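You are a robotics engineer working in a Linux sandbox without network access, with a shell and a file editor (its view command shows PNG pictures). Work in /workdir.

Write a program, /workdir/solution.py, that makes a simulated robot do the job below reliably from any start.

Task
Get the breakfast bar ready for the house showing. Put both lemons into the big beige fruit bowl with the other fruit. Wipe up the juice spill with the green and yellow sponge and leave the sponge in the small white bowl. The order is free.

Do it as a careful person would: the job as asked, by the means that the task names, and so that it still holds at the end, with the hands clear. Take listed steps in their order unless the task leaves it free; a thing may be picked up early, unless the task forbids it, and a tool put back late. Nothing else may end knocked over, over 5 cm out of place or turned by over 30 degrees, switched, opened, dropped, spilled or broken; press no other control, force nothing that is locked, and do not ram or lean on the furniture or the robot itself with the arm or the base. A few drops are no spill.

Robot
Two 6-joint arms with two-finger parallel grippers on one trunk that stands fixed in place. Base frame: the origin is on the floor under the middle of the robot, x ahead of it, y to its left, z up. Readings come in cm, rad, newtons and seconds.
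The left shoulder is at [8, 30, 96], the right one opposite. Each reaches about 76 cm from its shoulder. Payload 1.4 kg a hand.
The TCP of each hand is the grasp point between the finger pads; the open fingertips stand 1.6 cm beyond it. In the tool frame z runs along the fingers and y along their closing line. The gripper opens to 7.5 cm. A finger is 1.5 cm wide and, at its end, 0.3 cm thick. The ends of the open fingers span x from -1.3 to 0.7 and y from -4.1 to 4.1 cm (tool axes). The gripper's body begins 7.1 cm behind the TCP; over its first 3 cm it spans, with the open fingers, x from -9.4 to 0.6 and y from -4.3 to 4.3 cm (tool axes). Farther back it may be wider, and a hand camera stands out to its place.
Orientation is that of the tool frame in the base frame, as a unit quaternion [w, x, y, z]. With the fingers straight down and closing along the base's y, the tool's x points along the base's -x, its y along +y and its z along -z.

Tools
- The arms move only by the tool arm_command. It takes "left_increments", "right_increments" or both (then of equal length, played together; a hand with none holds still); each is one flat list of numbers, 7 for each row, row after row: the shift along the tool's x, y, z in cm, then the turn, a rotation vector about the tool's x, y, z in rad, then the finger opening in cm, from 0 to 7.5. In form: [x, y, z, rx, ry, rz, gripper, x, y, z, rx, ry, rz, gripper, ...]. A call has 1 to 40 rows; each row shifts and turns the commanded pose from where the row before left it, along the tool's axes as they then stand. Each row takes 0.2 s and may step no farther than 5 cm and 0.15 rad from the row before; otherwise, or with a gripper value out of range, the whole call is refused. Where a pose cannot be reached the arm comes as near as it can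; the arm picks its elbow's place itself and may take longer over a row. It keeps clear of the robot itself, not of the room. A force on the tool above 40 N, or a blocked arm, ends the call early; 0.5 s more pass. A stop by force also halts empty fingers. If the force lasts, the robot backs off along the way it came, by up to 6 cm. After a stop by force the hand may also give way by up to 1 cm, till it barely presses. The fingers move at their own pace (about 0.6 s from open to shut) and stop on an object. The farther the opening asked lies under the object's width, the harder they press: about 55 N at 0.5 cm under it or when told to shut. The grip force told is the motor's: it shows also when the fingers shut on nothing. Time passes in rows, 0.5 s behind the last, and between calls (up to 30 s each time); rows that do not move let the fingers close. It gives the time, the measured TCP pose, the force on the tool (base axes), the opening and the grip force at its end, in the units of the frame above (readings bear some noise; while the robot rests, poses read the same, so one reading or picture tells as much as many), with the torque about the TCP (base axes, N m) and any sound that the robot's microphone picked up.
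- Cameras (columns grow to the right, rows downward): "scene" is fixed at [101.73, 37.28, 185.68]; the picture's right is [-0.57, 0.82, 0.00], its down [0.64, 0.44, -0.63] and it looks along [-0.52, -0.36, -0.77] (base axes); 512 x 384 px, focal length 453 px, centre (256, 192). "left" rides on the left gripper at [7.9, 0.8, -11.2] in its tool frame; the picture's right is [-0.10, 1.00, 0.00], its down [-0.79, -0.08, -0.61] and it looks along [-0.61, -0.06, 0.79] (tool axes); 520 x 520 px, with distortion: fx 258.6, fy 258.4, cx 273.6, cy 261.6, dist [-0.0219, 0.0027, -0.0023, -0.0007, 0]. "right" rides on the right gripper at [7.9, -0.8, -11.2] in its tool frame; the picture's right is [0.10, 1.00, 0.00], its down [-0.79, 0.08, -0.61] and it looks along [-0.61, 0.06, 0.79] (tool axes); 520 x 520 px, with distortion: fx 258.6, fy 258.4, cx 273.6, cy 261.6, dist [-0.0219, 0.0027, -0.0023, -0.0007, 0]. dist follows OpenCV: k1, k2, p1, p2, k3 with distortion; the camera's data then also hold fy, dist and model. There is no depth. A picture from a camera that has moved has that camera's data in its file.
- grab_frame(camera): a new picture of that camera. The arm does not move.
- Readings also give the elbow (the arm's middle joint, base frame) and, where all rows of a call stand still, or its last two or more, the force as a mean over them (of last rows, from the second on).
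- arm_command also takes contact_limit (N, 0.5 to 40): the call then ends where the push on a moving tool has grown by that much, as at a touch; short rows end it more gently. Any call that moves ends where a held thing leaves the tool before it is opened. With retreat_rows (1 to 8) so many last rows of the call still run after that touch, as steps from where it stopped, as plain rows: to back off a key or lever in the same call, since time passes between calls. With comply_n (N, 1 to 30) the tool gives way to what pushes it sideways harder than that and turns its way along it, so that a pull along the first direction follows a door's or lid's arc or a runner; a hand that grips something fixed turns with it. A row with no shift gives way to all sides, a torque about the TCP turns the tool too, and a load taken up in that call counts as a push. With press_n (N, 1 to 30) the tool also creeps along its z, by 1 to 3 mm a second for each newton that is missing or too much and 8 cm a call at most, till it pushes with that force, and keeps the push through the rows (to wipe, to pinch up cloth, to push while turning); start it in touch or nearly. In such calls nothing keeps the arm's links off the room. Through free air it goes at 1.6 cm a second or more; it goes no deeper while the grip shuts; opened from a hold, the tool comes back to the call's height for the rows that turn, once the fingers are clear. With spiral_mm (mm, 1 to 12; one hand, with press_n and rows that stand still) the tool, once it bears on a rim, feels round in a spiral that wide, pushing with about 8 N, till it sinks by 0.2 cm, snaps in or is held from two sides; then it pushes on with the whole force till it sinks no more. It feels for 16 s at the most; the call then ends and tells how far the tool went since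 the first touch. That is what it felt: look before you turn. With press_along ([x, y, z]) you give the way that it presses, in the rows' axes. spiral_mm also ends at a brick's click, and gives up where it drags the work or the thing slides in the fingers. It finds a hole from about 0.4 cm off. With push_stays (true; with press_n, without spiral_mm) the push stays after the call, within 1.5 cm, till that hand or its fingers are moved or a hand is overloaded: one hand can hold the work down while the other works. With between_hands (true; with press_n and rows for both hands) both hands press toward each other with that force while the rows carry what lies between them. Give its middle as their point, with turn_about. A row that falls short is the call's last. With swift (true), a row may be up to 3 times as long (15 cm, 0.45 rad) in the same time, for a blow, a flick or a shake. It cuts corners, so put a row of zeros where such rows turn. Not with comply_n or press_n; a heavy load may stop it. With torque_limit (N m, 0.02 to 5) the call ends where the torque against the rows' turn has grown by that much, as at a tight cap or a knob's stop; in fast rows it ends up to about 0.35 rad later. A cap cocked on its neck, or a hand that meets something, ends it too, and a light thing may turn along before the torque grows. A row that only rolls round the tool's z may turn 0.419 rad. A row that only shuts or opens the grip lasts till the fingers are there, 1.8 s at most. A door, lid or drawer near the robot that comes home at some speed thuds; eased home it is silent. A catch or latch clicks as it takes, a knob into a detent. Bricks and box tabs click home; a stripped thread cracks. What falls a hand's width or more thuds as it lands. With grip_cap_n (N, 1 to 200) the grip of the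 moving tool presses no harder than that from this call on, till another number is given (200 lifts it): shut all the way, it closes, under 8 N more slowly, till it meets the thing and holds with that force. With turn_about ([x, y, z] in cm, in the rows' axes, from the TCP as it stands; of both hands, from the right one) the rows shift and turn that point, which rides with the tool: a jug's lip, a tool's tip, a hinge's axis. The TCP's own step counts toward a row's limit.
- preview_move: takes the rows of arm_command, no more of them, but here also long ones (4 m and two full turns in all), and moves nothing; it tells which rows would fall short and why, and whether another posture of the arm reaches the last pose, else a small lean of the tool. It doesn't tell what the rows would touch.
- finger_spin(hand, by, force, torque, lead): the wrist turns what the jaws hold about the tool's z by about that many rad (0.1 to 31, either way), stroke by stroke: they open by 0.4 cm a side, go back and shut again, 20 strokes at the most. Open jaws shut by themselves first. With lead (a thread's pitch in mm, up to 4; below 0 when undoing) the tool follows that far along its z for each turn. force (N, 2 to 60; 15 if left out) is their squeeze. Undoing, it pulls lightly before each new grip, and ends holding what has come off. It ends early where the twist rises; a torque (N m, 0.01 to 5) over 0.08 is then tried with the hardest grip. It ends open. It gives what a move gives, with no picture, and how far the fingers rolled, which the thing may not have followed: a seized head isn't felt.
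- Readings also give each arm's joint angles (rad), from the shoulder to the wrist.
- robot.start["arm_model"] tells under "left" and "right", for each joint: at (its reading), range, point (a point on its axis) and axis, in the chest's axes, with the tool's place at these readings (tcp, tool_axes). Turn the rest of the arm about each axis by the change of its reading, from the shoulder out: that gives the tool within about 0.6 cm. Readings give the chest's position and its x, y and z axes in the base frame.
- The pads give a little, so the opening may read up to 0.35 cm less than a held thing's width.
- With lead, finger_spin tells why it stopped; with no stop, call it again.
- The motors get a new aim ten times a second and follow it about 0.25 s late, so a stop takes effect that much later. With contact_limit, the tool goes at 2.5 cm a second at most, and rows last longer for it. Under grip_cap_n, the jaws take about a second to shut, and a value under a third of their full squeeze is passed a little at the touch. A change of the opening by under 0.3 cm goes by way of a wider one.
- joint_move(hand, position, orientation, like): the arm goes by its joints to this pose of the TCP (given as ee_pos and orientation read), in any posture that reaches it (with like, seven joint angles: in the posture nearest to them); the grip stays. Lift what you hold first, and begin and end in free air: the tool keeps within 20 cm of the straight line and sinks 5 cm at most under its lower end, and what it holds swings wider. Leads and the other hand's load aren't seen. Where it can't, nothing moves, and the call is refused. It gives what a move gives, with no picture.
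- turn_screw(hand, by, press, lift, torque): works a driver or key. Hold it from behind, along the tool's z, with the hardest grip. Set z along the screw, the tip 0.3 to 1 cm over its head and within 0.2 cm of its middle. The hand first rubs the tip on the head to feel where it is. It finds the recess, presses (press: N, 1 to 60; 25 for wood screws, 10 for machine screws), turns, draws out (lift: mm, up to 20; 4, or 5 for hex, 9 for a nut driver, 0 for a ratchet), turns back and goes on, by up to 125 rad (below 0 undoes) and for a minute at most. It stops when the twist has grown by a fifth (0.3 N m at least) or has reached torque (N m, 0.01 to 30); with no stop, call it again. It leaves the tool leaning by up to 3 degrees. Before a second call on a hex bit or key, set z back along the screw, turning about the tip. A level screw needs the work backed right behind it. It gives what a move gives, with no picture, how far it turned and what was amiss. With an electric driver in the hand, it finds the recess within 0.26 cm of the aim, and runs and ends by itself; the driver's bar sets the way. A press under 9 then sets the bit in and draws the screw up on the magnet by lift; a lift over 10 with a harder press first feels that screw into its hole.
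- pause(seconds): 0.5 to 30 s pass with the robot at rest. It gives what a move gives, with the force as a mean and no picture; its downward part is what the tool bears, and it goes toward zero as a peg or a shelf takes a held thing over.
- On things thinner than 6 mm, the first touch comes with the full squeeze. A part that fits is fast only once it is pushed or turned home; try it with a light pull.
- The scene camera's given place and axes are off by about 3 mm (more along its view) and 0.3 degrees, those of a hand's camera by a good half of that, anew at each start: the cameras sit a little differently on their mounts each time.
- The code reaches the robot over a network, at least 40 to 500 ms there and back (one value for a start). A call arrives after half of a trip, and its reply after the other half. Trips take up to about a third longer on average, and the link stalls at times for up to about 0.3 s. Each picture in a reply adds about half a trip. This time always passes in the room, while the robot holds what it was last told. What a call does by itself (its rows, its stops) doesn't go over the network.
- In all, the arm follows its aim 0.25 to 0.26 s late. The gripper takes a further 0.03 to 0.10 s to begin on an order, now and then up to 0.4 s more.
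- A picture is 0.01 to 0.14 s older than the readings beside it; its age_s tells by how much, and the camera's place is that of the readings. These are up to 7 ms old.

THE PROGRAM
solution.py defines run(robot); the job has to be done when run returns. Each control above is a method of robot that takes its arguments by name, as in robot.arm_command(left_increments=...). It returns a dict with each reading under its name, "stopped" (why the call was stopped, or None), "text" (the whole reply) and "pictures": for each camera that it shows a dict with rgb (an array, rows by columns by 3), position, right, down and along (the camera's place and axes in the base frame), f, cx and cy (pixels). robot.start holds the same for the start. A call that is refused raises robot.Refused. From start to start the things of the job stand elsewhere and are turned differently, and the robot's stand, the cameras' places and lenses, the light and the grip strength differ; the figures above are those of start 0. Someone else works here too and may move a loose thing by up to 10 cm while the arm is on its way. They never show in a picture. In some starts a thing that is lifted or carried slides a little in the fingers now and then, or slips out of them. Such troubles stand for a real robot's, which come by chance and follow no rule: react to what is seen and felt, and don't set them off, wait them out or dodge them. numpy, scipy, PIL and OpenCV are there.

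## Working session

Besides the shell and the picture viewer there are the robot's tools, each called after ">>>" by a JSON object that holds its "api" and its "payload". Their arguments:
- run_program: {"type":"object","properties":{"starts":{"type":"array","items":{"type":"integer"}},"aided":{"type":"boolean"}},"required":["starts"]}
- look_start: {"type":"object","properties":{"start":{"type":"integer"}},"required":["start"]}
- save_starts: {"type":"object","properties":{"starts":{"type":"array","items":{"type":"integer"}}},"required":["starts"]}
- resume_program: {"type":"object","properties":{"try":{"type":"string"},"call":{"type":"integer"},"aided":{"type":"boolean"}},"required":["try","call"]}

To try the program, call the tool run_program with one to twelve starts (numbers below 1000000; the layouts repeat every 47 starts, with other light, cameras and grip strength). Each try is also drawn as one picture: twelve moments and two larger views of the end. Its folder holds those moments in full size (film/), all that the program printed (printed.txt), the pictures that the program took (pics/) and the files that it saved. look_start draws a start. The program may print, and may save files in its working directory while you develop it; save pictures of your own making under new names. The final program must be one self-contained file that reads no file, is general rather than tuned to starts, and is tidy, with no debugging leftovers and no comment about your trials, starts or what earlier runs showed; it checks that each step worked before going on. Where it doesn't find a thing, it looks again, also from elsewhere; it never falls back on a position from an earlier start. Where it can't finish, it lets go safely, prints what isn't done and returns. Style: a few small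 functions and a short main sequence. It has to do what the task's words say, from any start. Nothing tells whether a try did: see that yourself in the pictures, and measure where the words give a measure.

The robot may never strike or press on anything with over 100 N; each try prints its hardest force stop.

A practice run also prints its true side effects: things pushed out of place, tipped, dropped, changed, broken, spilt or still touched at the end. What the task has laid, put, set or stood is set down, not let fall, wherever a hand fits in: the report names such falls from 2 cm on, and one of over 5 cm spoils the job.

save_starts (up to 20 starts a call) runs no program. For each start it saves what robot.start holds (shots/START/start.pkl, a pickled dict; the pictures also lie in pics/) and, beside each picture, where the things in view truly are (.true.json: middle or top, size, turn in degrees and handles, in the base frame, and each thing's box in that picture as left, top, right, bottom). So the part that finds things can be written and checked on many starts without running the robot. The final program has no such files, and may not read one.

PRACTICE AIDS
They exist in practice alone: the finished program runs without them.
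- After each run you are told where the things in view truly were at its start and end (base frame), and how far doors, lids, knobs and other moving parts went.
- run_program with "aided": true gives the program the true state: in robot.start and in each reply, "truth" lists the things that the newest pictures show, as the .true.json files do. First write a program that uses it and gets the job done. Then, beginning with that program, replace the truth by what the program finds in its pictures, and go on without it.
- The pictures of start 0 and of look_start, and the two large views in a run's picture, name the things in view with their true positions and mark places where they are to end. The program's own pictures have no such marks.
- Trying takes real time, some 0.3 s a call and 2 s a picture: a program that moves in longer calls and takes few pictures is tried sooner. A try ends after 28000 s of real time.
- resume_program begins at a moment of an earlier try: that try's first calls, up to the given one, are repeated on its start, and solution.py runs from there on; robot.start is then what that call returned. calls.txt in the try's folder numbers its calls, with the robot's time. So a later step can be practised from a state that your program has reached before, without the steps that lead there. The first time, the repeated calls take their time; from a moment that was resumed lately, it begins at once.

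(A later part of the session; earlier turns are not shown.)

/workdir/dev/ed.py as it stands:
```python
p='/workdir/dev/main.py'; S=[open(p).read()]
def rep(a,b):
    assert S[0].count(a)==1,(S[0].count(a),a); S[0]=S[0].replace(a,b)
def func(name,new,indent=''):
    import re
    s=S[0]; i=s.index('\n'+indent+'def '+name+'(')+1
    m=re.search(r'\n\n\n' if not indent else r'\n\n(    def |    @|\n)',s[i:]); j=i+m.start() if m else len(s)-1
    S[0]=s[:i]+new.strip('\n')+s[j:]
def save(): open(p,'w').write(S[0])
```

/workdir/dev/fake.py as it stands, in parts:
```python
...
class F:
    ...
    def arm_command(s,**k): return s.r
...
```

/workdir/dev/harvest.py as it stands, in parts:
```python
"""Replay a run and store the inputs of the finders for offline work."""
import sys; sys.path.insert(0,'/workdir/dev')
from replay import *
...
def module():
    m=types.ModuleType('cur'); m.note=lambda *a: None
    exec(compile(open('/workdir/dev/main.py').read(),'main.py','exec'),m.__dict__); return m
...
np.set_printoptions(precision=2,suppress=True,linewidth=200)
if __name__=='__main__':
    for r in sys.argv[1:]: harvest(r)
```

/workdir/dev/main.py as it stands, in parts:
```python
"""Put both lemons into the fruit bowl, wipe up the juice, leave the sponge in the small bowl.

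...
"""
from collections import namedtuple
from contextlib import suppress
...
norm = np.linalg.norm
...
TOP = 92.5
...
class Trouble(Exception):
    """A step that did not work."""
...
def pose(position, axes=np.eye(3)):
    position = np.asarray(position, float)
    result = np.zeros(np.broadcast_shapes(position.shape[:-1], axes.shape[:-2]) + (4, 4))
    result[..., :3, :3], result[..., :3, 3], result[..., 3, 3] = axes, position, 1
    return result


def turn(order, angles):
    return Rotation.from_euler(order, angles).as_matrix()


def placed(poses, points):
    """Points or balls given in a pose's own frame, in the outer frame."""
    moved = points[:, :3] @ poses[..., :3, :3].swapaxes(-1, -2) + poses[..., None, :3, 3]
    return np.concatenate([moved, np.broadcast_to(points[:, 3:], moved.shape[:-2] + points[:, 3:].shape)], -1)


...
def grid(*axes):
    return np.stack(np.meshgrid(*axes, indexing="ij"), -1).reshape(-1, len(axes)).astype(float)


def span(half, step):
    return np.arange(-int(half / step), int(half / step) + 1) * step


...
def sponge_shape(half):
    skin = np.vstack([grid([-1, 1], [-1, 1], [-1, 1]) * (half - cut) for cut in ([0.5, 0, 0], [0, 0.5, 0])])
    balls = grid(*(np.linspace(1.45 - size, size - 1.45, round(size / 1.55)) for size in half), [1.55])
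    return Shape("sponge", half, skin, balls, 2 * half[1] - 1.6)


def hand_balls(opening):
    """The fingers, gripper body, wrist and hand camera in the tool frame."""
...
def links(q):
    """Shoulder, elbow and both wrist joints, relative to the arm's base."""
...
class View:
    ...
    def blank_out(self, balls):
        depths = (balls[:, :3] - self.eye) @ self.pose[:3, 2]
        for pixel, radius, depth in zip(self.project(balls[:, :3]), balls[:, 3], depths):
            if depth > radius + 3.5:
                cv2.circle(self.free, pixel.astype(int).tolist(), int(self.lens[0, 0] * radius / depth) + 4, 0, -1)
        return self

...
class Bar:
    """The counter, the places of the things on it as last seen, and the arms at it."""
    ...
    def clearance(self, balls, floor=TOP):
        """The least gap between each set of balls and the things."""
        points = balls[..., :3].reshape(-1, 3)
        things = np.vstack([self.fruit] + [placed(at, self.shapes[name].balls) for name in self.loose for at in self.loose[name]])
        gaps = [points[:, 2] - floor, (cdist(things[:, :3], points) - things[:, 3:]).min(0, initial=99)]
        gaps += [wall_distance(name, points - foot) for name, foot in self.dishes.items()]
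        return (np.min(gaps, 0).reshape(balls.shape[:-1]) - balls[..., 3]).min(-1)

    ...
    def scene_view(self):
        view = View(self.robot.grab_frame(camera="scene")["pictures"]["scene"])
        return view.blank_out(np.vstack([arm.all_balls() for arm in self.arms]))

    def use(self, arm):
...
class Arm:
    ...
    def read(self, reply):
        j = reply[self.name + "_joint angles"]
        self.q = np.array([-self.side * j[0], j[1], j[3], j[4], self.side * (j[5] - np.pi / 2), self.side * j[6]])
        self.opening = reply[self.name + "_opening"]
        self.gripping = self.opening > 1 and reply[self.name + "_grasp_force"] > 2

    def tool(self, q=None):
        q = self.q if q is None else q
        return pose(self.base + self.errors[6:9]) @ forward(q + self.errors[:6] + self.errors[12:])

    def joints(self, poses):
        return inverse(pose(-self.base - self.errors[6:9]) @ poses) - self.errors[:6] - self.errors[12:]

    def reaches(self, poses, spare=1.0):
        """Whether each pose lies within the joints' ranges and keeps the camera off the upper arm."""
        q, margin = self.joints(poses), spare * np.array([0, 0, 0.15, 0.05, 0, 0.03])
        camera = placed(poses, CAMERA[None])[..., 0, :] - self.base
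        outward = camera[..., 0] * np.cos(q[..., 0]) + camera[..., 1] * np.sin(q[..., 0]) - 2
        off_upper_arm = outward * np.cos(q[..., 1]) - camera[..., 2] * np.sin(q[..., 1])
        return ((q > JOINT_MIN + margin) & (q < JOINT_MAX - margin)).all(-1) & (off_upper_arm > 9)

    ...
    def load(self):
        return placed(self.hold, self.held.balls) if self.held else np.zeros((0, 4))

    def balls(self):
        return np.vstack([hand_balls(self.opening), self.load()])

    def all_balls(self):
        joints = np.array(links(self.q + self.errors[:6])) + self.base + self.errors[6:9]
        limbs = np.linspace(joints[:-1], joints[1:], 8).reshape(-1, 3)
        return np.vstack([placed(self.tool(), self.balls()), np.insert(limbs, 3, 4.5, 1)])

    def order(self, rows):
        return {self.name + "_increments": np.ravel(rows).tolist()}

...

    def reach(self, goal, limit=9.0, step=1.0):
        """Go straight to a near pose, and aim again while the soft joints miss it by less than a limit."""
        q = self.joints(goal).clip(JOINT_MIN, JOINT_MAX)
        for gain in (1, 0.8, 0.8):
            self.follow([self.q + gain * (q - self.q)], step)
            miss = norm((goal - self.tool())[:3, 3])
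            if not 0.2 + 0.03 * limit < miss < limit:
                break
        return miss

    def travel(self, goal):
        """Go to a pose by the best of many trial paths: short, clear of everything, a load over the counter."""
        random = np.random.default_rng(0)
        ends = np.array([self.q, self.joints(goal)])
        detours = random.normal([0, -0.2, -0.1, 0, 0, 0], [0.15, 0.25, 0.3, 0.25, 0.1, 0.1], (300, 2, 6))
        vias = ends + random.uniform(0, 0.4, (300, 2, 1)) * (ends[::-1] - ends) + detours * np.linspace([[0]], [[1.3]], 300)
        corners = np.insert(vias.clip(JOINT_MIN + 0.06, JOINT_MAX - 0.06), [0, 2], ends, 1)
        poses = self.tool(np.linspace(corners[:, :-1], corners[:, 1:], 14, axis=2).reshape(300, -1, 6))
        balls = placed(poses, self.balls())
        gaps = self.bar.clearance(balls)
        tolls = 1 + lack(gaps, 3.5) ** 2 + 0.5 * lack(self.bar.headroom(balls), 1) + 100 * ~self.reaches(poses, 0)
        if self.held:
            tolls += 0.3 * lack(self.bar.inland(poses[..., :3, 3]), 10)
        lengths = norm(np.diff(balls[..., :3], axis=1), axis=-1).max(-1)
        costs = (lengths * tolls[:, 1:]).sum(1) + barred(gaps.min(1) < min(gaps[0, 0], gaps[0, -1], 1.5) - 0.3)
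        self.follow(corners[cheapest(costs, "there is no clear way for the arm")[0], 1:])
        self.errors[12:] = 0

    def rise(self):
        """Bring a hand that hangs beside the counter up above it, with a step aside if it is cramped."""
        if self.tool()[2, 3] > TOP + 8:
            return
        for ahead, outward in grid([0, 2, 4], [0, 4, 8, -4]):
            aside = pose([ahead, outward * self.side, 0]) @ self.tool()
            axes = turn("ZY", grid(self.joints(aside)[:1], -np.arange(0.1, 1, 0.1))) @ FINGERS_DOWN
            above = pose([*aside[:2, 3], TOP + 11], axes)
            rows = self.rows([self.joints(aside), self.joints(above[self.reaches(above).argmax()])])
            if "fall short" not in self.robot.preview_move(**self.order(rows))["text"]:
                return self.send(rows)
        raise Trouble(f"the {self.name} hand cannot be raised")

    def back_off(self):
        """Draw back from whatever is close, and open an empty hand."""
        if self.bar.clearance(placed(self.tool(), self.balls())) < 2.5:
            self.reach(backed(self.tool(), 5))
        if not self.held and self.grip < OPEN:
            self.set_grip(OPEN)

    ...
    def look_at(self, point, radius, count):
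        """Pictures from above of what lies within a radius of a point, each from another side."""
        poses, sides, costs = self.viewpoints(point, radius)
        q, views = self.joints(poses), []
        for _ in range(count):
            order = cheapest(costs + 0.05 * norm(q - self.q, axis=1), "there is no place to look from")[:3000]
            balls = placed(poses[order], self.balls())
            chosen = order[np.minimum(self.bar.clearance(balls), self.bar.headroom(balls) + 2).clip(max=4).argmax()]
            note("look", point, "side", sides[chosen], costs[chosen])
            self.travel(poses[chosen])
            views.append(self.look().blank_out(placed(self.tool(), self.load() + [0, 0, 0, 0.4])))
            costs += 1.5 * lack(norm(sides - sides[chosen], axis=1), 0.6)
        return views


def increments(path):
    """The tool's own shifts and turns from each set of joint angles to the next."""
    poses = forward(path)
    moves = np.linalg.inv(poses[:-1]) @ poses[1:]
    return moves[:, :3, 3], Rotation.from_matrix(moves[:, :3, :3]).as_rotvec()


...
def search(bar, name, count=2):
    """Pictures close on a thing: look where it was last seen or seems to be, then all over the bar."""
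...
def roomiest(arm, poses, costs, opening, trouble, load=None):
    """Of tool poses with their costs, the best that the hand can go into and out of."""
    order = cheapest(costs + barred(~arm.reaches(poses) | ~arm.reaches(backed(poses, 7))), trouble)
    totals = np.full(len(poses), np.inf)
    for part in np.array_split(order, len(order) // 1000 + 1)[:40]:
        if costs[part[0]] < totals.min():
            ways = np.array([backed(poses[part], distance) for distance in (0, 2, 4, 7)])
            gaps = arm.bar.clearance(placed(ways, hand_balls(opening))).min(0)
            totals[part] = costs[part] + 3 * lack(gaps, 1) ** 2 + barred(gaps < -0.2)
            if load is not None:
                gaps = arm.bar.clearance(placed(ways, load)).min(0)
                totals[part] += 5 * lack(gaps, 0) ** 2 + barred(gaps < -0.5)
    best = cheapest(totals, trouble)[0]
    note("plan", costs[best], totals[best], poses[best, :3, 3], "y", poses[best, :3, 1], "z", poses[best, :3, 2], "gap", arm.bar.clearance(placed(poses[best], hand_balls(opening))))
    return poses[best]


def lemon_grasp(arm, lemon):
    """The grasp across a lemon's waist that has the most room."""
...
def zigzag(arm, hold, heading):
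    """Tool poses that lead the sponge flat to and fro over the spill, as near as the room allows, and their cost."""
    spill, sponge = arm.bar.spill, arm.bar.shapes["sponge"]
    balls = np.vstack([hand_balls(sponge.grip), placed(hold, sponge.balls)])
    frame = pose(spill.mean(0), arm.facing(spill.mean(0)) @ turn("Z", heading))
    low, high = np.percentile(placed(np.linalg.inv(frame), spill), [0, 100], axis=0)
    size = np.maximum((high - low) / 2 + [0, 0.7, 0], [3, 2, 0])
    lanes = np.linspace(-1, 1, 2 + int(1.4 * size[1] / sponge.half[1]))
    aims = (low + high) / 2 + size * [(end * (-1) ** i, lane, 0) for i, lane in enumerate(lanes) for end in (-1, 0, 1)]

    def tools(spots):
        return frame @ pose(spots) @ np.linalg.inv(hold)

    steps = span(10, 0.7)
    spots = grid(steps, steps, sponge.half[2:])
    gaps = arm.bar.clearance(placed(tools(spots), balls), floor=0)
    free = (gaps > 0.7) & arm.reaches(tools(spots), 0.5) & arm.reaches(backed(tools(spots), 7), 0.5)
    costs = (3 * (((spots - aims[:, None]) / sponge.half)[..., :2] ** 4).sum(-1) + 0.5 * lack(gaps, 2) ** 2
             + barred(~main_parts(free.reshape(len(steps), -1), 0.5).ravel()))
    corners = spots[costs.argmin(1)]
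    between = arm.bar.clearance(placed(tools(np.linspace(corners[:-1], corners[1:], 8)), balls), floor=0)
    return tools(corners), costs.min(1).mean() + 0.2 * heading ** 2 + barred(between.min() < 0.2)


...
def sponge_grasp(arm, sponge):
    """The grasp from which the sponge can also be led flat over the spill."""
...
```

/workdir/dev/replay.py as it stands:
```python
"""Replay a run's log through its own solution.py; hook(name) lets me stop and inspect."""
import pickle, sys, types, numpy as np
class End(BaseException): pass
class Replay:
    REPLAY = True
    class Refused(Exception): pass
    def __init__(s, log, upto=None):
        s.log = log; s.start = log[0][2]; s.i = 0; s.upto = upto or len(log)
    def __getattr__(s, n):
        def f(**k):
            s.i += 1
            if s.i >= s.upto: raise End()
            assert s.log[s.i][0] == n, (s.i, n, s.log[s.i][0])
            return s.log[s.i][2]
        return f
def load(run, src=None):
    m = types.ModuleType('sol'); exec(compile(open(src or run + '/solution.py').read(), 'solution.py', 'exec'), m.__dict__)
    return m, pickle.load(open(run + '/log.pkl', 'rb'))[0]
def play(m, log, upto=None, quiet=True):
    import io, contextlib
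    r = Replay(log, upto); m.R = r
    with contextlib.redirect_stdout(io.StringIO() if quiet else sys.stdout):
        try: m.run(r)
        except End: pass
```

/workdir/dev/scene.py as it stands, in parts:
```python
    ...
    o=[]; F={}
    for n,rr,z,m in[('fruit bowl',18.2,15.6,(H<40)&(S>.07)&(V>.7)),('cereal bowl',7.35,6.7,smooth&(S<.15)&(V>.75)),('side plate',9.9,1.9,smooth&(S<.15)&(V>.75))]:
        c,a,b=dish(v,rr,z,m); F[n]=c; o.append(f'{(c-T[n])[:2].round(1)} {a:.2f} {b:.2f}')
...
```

```bash
cd /workdir; for d in runs/016_start{49,96,56}; do echo $d; awk '/===== wipe_up_spill/{f=1} f' $d/printed.txt | grep -E "^#[0-9]+ r " | grep -v "o=7\." | sed -E 's/.* o=([0-9.]+) g=([0-9.]+) ?(stopped)?.*/\1:\2\3/' | tr '\n' ' '; echo; grep -E " plan | hold " $d/printed.txt; done; grep -A12 "FAULT toss" runs/016_start56/printed.txt | cut -c1-150; grep "dish fruit" runs/016_start56/printed.txt | head -5
```

```text
runs/016_start49
4.73:7.2stopped 4.86:10.1stopped 4.75:4.7 4.75:4.2 4.75:4.8 4.75:4.8 4.75:4.7 4.75:4.8 4.76:4.7 4.75:4.1 4.75:4.3 4.75:4.2 4.75:4.7 4.75:4.4 4.75:4.4 4.75:4.5 
    plan 1.31 1.31 [ 46.43 -19.48  95.05] y [0.21 0.98 0.01] z [ 0.69 -0.14 -0.71] gap 1.03
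    hold [ 1.15 -0.    0.68] [ 1.23 -0.2   0.74]
    plan 0.98 0.98 [ 48.5  -38.16  97.88] y [-0.09  1.   -0.01] z [ 0.73  0.06 -0.68] gap 1.36
    hold [ 1.23 -0.    0.74] [ 1.18 -0.04  0.72]
runs/016_start96
5.02:7.0stopped 5.08:4.3stopped 4.56:5.2 5.08:3.9stopped 5.02:9.0stopped 5.12:3.9stopped 4.56:6.0 4.53:5.2 4.53:5.3 4.56:5.8 4.77:5.0 4.74:4.3 4.74:5.1 4.74:4.6 4.74:5.0 4.74:4.7 4.74:5.5 4.74:4.5 
    plan 1.53 1.68 [ 46.28 -19.21  94.89] y [ 0.25  0.97 -0.04] z [ 0.7  -0.21 -0.69] gap 0.78
    hold [ 1.01 -0.    0.68] [ 1.16 -0.14  0.78]
    plan 0.98 0.98 [ 47.84 -38.45  97.86] y [0.2  0.98 0.  ] z [ 0.7  -0.14 -0.7 ] gap 1.36
    hold [ 1.16 -0.    0.78] [ 1.19 -0.39  0.83]
runs/016_start56
4.79:5.2 4.79:5.2 4.79:4.9 4.79:5.0 4.79:4.9 4.79:4.7 4.79:5.3 5.1:3.5stopped 4.73:5.7 4.73:4.9 4.73:5.1 4.73:5.4 4.73:5.9 4.73:5.8 4.73:5.9 4.73:5.1 4.73:5.7 4.73:4.9 4.73:5.4 4.73:5.6 4.73:5.0 4.73:5.1 4.73:5.3 4.73:5.5 4.73:5.7 
    plan 0.35 0.35 [ 48.88 -24.97  95.1 ] y [-0.    1.   -0.02] z [ 0.67 -0.01 -0.74] gap 1.03
    plan 0.38 0.38 [ 51.82 -31.38  95.13] y [0.45 0.89 0.01] z [ 0.61 -0.3  -0.74] gap 1.11
    hold [ 0.78 -0.    0.52] [0.79 0.08 0.52]
    plan 0.98 0.98 [ 48.25 -48.21  97.4 ] y [ 0.98  0.21 -0.  ] z [ 0.14 -0.67 -0.72] gap 1.18
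    hold [ 0.79 -0.    0.52] [0.95 0.05 0.61]
FAULT toss 0 0.23843572576377348 [ 0.01 -1.   -0.02 99.5 ]
#48 r n=21 t=124.1 [49.66, -24.89, 104.66] F[-9.5, -6.0, 0.8] o=4.79 g=5.0 
    q [ 0.52  0.43  2.11 -1.1  -1.23  1.65] true [ 50.2  -24.58 104.16] lag [-0.69 -0.89  0.68]
#49 r n=5 t=125.9 [50.88, -23.32, 100.2] F[-2.3, -1.9, 2.4] o=4.79 g=4.9 
    q [ 0.53  0.58  2.09 -1.21 -1.2   1.64] true [ 51.41 -23.1   99.77] lag [0.52 0.59 0.29]
#50 r n=1 t=126.8 [50.58, -23.54, 99.71] F[1.4, 1.5, 1.1] o=4.79 g=4.7 
    q [ 0.53  0.58  2.12 -1.21 -1.2   1.64] true [ 51.1  -23.28  99.32] lag [ 0.11  0.29 -0.22]
#51 r n=1 t=127.7 [50.54, -23.71, 99.66] F[3.8, 2.2, -1.8] o=4.79 g=5.3 
    q [ 0.53  0.58  2.12 -1.21 -1.2   1.64] true [ 51.05 -23.45  99.2 ] lag [ 0.12  0.16 -0.24]
#52 r n=1 t=128.8 [50.53, -23.72, 99.79] F[0.8, 1.4, -0.3] o=7.48 g=0.0 
#53 pause t=130.6 o=7.51 g=0.0 o=7.48 g=0.1
#54 r n=9 t=133.4 [45.25, -21.49, 103.22] F[0.8, -1.4, -4.4] o=7.45 g=0.1 
    q [ 0.65  0.4   2.18 -1.   -1.4   1.69] true [ 45.72 -21.32 102.92] lag [-0.74 -1.25 -2.16]
    dish fruit bowl [61.6  2.2 92.5] 0.81 1
    dish fruit bowl [62.   1.6 92.5] 1.07 2
    dish fruit bowl [61.2  0.8 92.5] 0.9 2
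    dish fruit bowl [60.8  2.4 92.5] 1.02 2
    dish fruit bowl [60.8  2.4 92.5] 0.97 2
```

```bash
cd /workdir; python - <<'E'
import sys; sys.path.insert(0,'dev')
from ed import *
rep("2 * half[1] - 1.6)","1.3 * half[1])")
rep("from collections import namedtuple","import re\nfrom collections import namedtuple")
i=S[0].index('    def balls(self):'); j=S[0].index('    def reach(self')
S[0]=S[0][:i]+'''    def limbs(self, q):
        """Balls that fill the upper arm and the forearm, six each."""
        shoulder, elbow, wrist, _ = np.array(links(q + self.errors[:6])) + self.base + self.errors[6:9]
        middles = np.concatenate([np.linspace(shoulder, elbow, 6, axis=-2), np.linspace(elbow, wrist, 6, axis=-2)], -2)
        return np.insert(middles, 3, 4.5, -1)

    def body(self, poses, *carried):
        """Balls that fill the forearm and what it carries, by default the hand and its load, at tool poses."""
        carried = np.vstack(carried or [hand_balls(self.opening), self.load()])
        return np.concatenate([self.limbs(self.joints(poses))[..., -4:, :], placed(poses, carried)], -2)

    def waypoints(self, path, step=3.0):
        """Joint angles from the present ones on through a path, at most a step and one row's turn apart."""
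        points = [self.q]
        for goal in path:
            shifts, turns = increments(np.linspace(points[-1], goal, 9))
            count = 8 * max(norm(shifts, axis=1).max() / step, norm(turns, axis=1).max() / 0.135)
            points += list(np.linspace(points[-1], goal, int(count) + 2)[1:])
        return np.array(points)

    def rows(self, points):
        return {self.name + "_increments": np.insert(np.hstack(increments(points)), 6, self.grip, 1).ravel().tolist()}

    def send(self, points):
        """Move through waypoints; give the row at which a mere twitch of the fingers ended the move, else 0."""
        reply = self.robot.arm_command(**self.rows(points))
        stop = reply["stopped"]
        self.read(self.robot.pause(seconds=1.5) if stop else reply)
        if self.held and not self.gripping:
            name, self.held = self.held.name, None
            self.bar.last_seen[name].insert(0, np.append(self.tool()[:2, 3], TOP))
            raise Trouble(f"the {name} slipped out of the fingers")
        twitch = re.search(r"row (\\d+).*left the tool", stop or "")
        if (stop and not twitch) or "out of reach" in reply["text"]:
            raise Trouble(stop or "a pose was out of reach")
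        return int(twitch[1]) if twitch else 0

    def follow(self, path, step=3.0):
        points = self.waypoints(path, step)
        for _ in range(30):
            row = self.send(points[:41])
            points = self.waypoints(points[row:], step) if row else points[40:]
            if len(points) < 2:
                return
        raise Trouble("the arm keeps being stopped")

    def set_grip(self, opening):
        self.grip = opening
        self.robot.arm_command(**self.rows(np.array([self.q, self.q])), grip_cap_n=30)
        self.read(self.robot.pause(seconds=1.0))

'''+S[0][j:]
rep('''        balls = placed(poses, self.balls())
''','''        balls = self.body(poses)
''')
rep('''            rows = self.rows([self.joints(aside), self.joints(above[self.reaches(above).argmax()])])
            if "fall short" not in self.robot.preview_move(**self.order(rows))["text"]:
                return self.send(rows)
''','''            path = [self.joints(aside), self.joints(above[self.reaches(above).argmax()])]
            if "fall short" not in self.robot.preview_move(**self.rows(self.waypoints(path)))["text"]:
                return self.follow(path)
''')
rep("self.bar.clearance(placed(self.tool(), self.balls())) < 2.5","self.bar.clearance(self.body(self.tool())) < 2.5")
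rep("balls = placed(poses[order], self.balls())","balls = self.body(poses[order])")
rep('''        return view.blank_out(np.vstack([arm.all_balls() for arm in self.arms]))
''','''        for arm in self.arms:
            view.blank_out(arm.limbs(arm.q)).blank_out(arm.body(arm.tool()))
        return view
''')
rep("arm.bar.clearance(placed(ways, hand_balls(opening))).min(0)","arm.bar.clearance(arm.body(ways, hand_balls(opening))).min(0)")
rep("clearance(placed(tools(spots), balls), floor=0)","clearance(arm.body(tools(spots), balls), floor=0)")
rep("clearance(placed(tools(np.linspace","clearance(arm.body(tools(np.linspace")
rep('''    return moves[:, :3, 3], Rotation.from_matrix(moves[:, :3, :3]).as_rotvec()
''','''    return moves[:, :3, 3].round(4), Rotation.from_matrix(moves[:, :3, :3]).as_rotvec().round(6)
''')
save()
E
cat > dev/feas.py <<'E'
import sys; sys.path.insert(0,'/workdir/dev')
from harvest import *
import json,glob,time
m=module(); rng=np.random.default_rng(int(sys.argv[2]) if len(sys.argv)>2 else 0)
def world(s):
    st=pickle.load(open(f'/workdir/shots/{s}/start.pkl','rb')); T={}
    for f in glob.glob(f'/workdir/shots/{s}/pics/*.true.json'):
        for x in [x for x in json.load(open(f)).values() if isinstance(x,list)][0]: T[x['name']]=x
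    b=m.Bar(types.SimpleNamespace(start=st)); c=np.array([*T['fruit bowl']['centre'][:2],92.5])
    if 'cereal bowl' not in T or 'sponge' not in T: return None
    b.dishes={'fruit bowl':c,'plate':c+[-6,30,0],'small bowl':np.array([*T['cereal bowl']['centre'][:2],92.5])}
    g=m.grid(m.span(4,.3),m.span(5.5,.3),[0]); b.spill=c+[-.5,-26,0]+g[m.norm(g[:,:2]/[4,5.5],axis=1)<1]
    k=np.array(T['sponge']['corners'])[:,:2]; e=max([k[1]-k[0],k[2]-k[1]],key=m.norm)
    return b,c,m.pose(T['sponge']['centre'],m.turn('Z',np.arctan(e[1]/e[0])))
if __name__=='__main__':
  n=bad=0
  for s in range(20):
    w=world(s)
    if not w: continue
    b,c,sp=w; fails=[]
    for k in range(6 if sys.argv[1]=='sponge' else 12):
        a=rng.uniform(0,6.3); d=rng.uniform(4,10)*np.array([np.cos(a),np.sin(a),0])
        if sys.argv[1]=='sponge':
            P=m.pose(d)@sp@m.pose([0,0,0],m.turn('Z',rng.uniform(-.3,.3))); sh=b.shapes['sponge']; b.loose['lemon']=[]
        else:
            L=[m.pose(c+[-11.8,32.7,3.6],m.turn('Z',0.)),m.pose(c+[-2.5,30.8,3.3],m.turn('Z',.65))]; i=k%2
            P=m.pose(d)@L[i]@m.pose([0,0,0],m.turn('Z',rng.uniform(-1.6,1.6))); b.loose['lemon']=L[1:] if i==0 else []; sh=b.shapes['lemon']
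            r=m.norm((P[:3,3]-b.dishes['plate'])[:2]); P[2,3]=95.45 if r>10 else 96+max(0,r-4)*.3
        if b.clearance(m.placed(P,sh.balls),0)<(0.5 if sys.argv[1]=='sponge' else -0.3) or P[0,3]<c[0]-24 or m.cdist(b.spill[:,:2],P[None,:2,3]).min()<3: continue
        n+=1
        try: (m.sponge_grasp(b.arms[0],P) if sys.argv[1]=='sponge' else m.lemon_grasp(b.arms[1],P))
        except m.Trouble: bad+=1; fails.append((P[:2,3].round().tolist(),round(float(m.norm(P[:2,3]-c[:2]))),round(float(np.degrees(np.arctan(P[1,0]/P[0,0]))))))
    print(s,c[:2],round(np.degrees(np.arctan(sp[1,0]/sp[0,0]))),fails,flush=True)
  print(n,bad)
E
timeout 550 python dev/feas.py sponge > /tmp/a.txt 2>&1 & timeout 550 python dev/feas.py lemon > /tmp/b.txt 2>&1; wait; cat /tmp/a.txt /tmp/b.txt
```

```text
0 [67.  1.] 23 []
1 [67.  1.] 4 []
2 [67.  6.] -13 []
3 [72.  1.] 1 []
4 [67.  6.] -8 []
5 [57. 11.] 0 [([49.0, -5.0], 18, 13)]
6 [67. 11.] 37 []
7 [67.  6.] 16 [([58.0, -23.0], 30, 3)]
8 [57.  1.] 9 []
9 [62.  1.] 1 []
10 [57. 21.] 18 []
11 [67. -4.] -45 []
12 [57. 11.] -7 []
13 [57.  1.] -1 []
14 [67.  1.] 0 []
15 [57.  1.] 5 []
16 [57. 11.] 10 []
17 [57. 11.] 55 []
18 [57.  1.] 3 []
19 [67. -4.] -8 []
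95 2
0 [67.  1.] 23 []
1 [67.  1.] 4 []
2 [67.  6.] -13 []
3 [72.  1.] 1 [([78.0, 35.0], 35, -42)]
4 [67.  6.] -8 [([74.0, 34.0], 29, 83)]
5 [57. 11.] 0 []
6 [67. 11.] 37 [([59.0, 46.0], 36, 68)]
7 [67.  6.] 16 []
8 [57.  1.] 9 []
9 [62.  1.] 1 []
10 [57. 21.] 18 []
11 [67. -4.] -45 []
12 [57. 11.] -7 []
13 [57.  1.] -1 []
14 [67.  1.] 0 []
15 [57.  1.] 5 []
16 [57. 11.] 10 []
17 [57. 11.] 55 []
18 [57.  1.] 3 []
19 [67. -4.] -8 []
153 3
```

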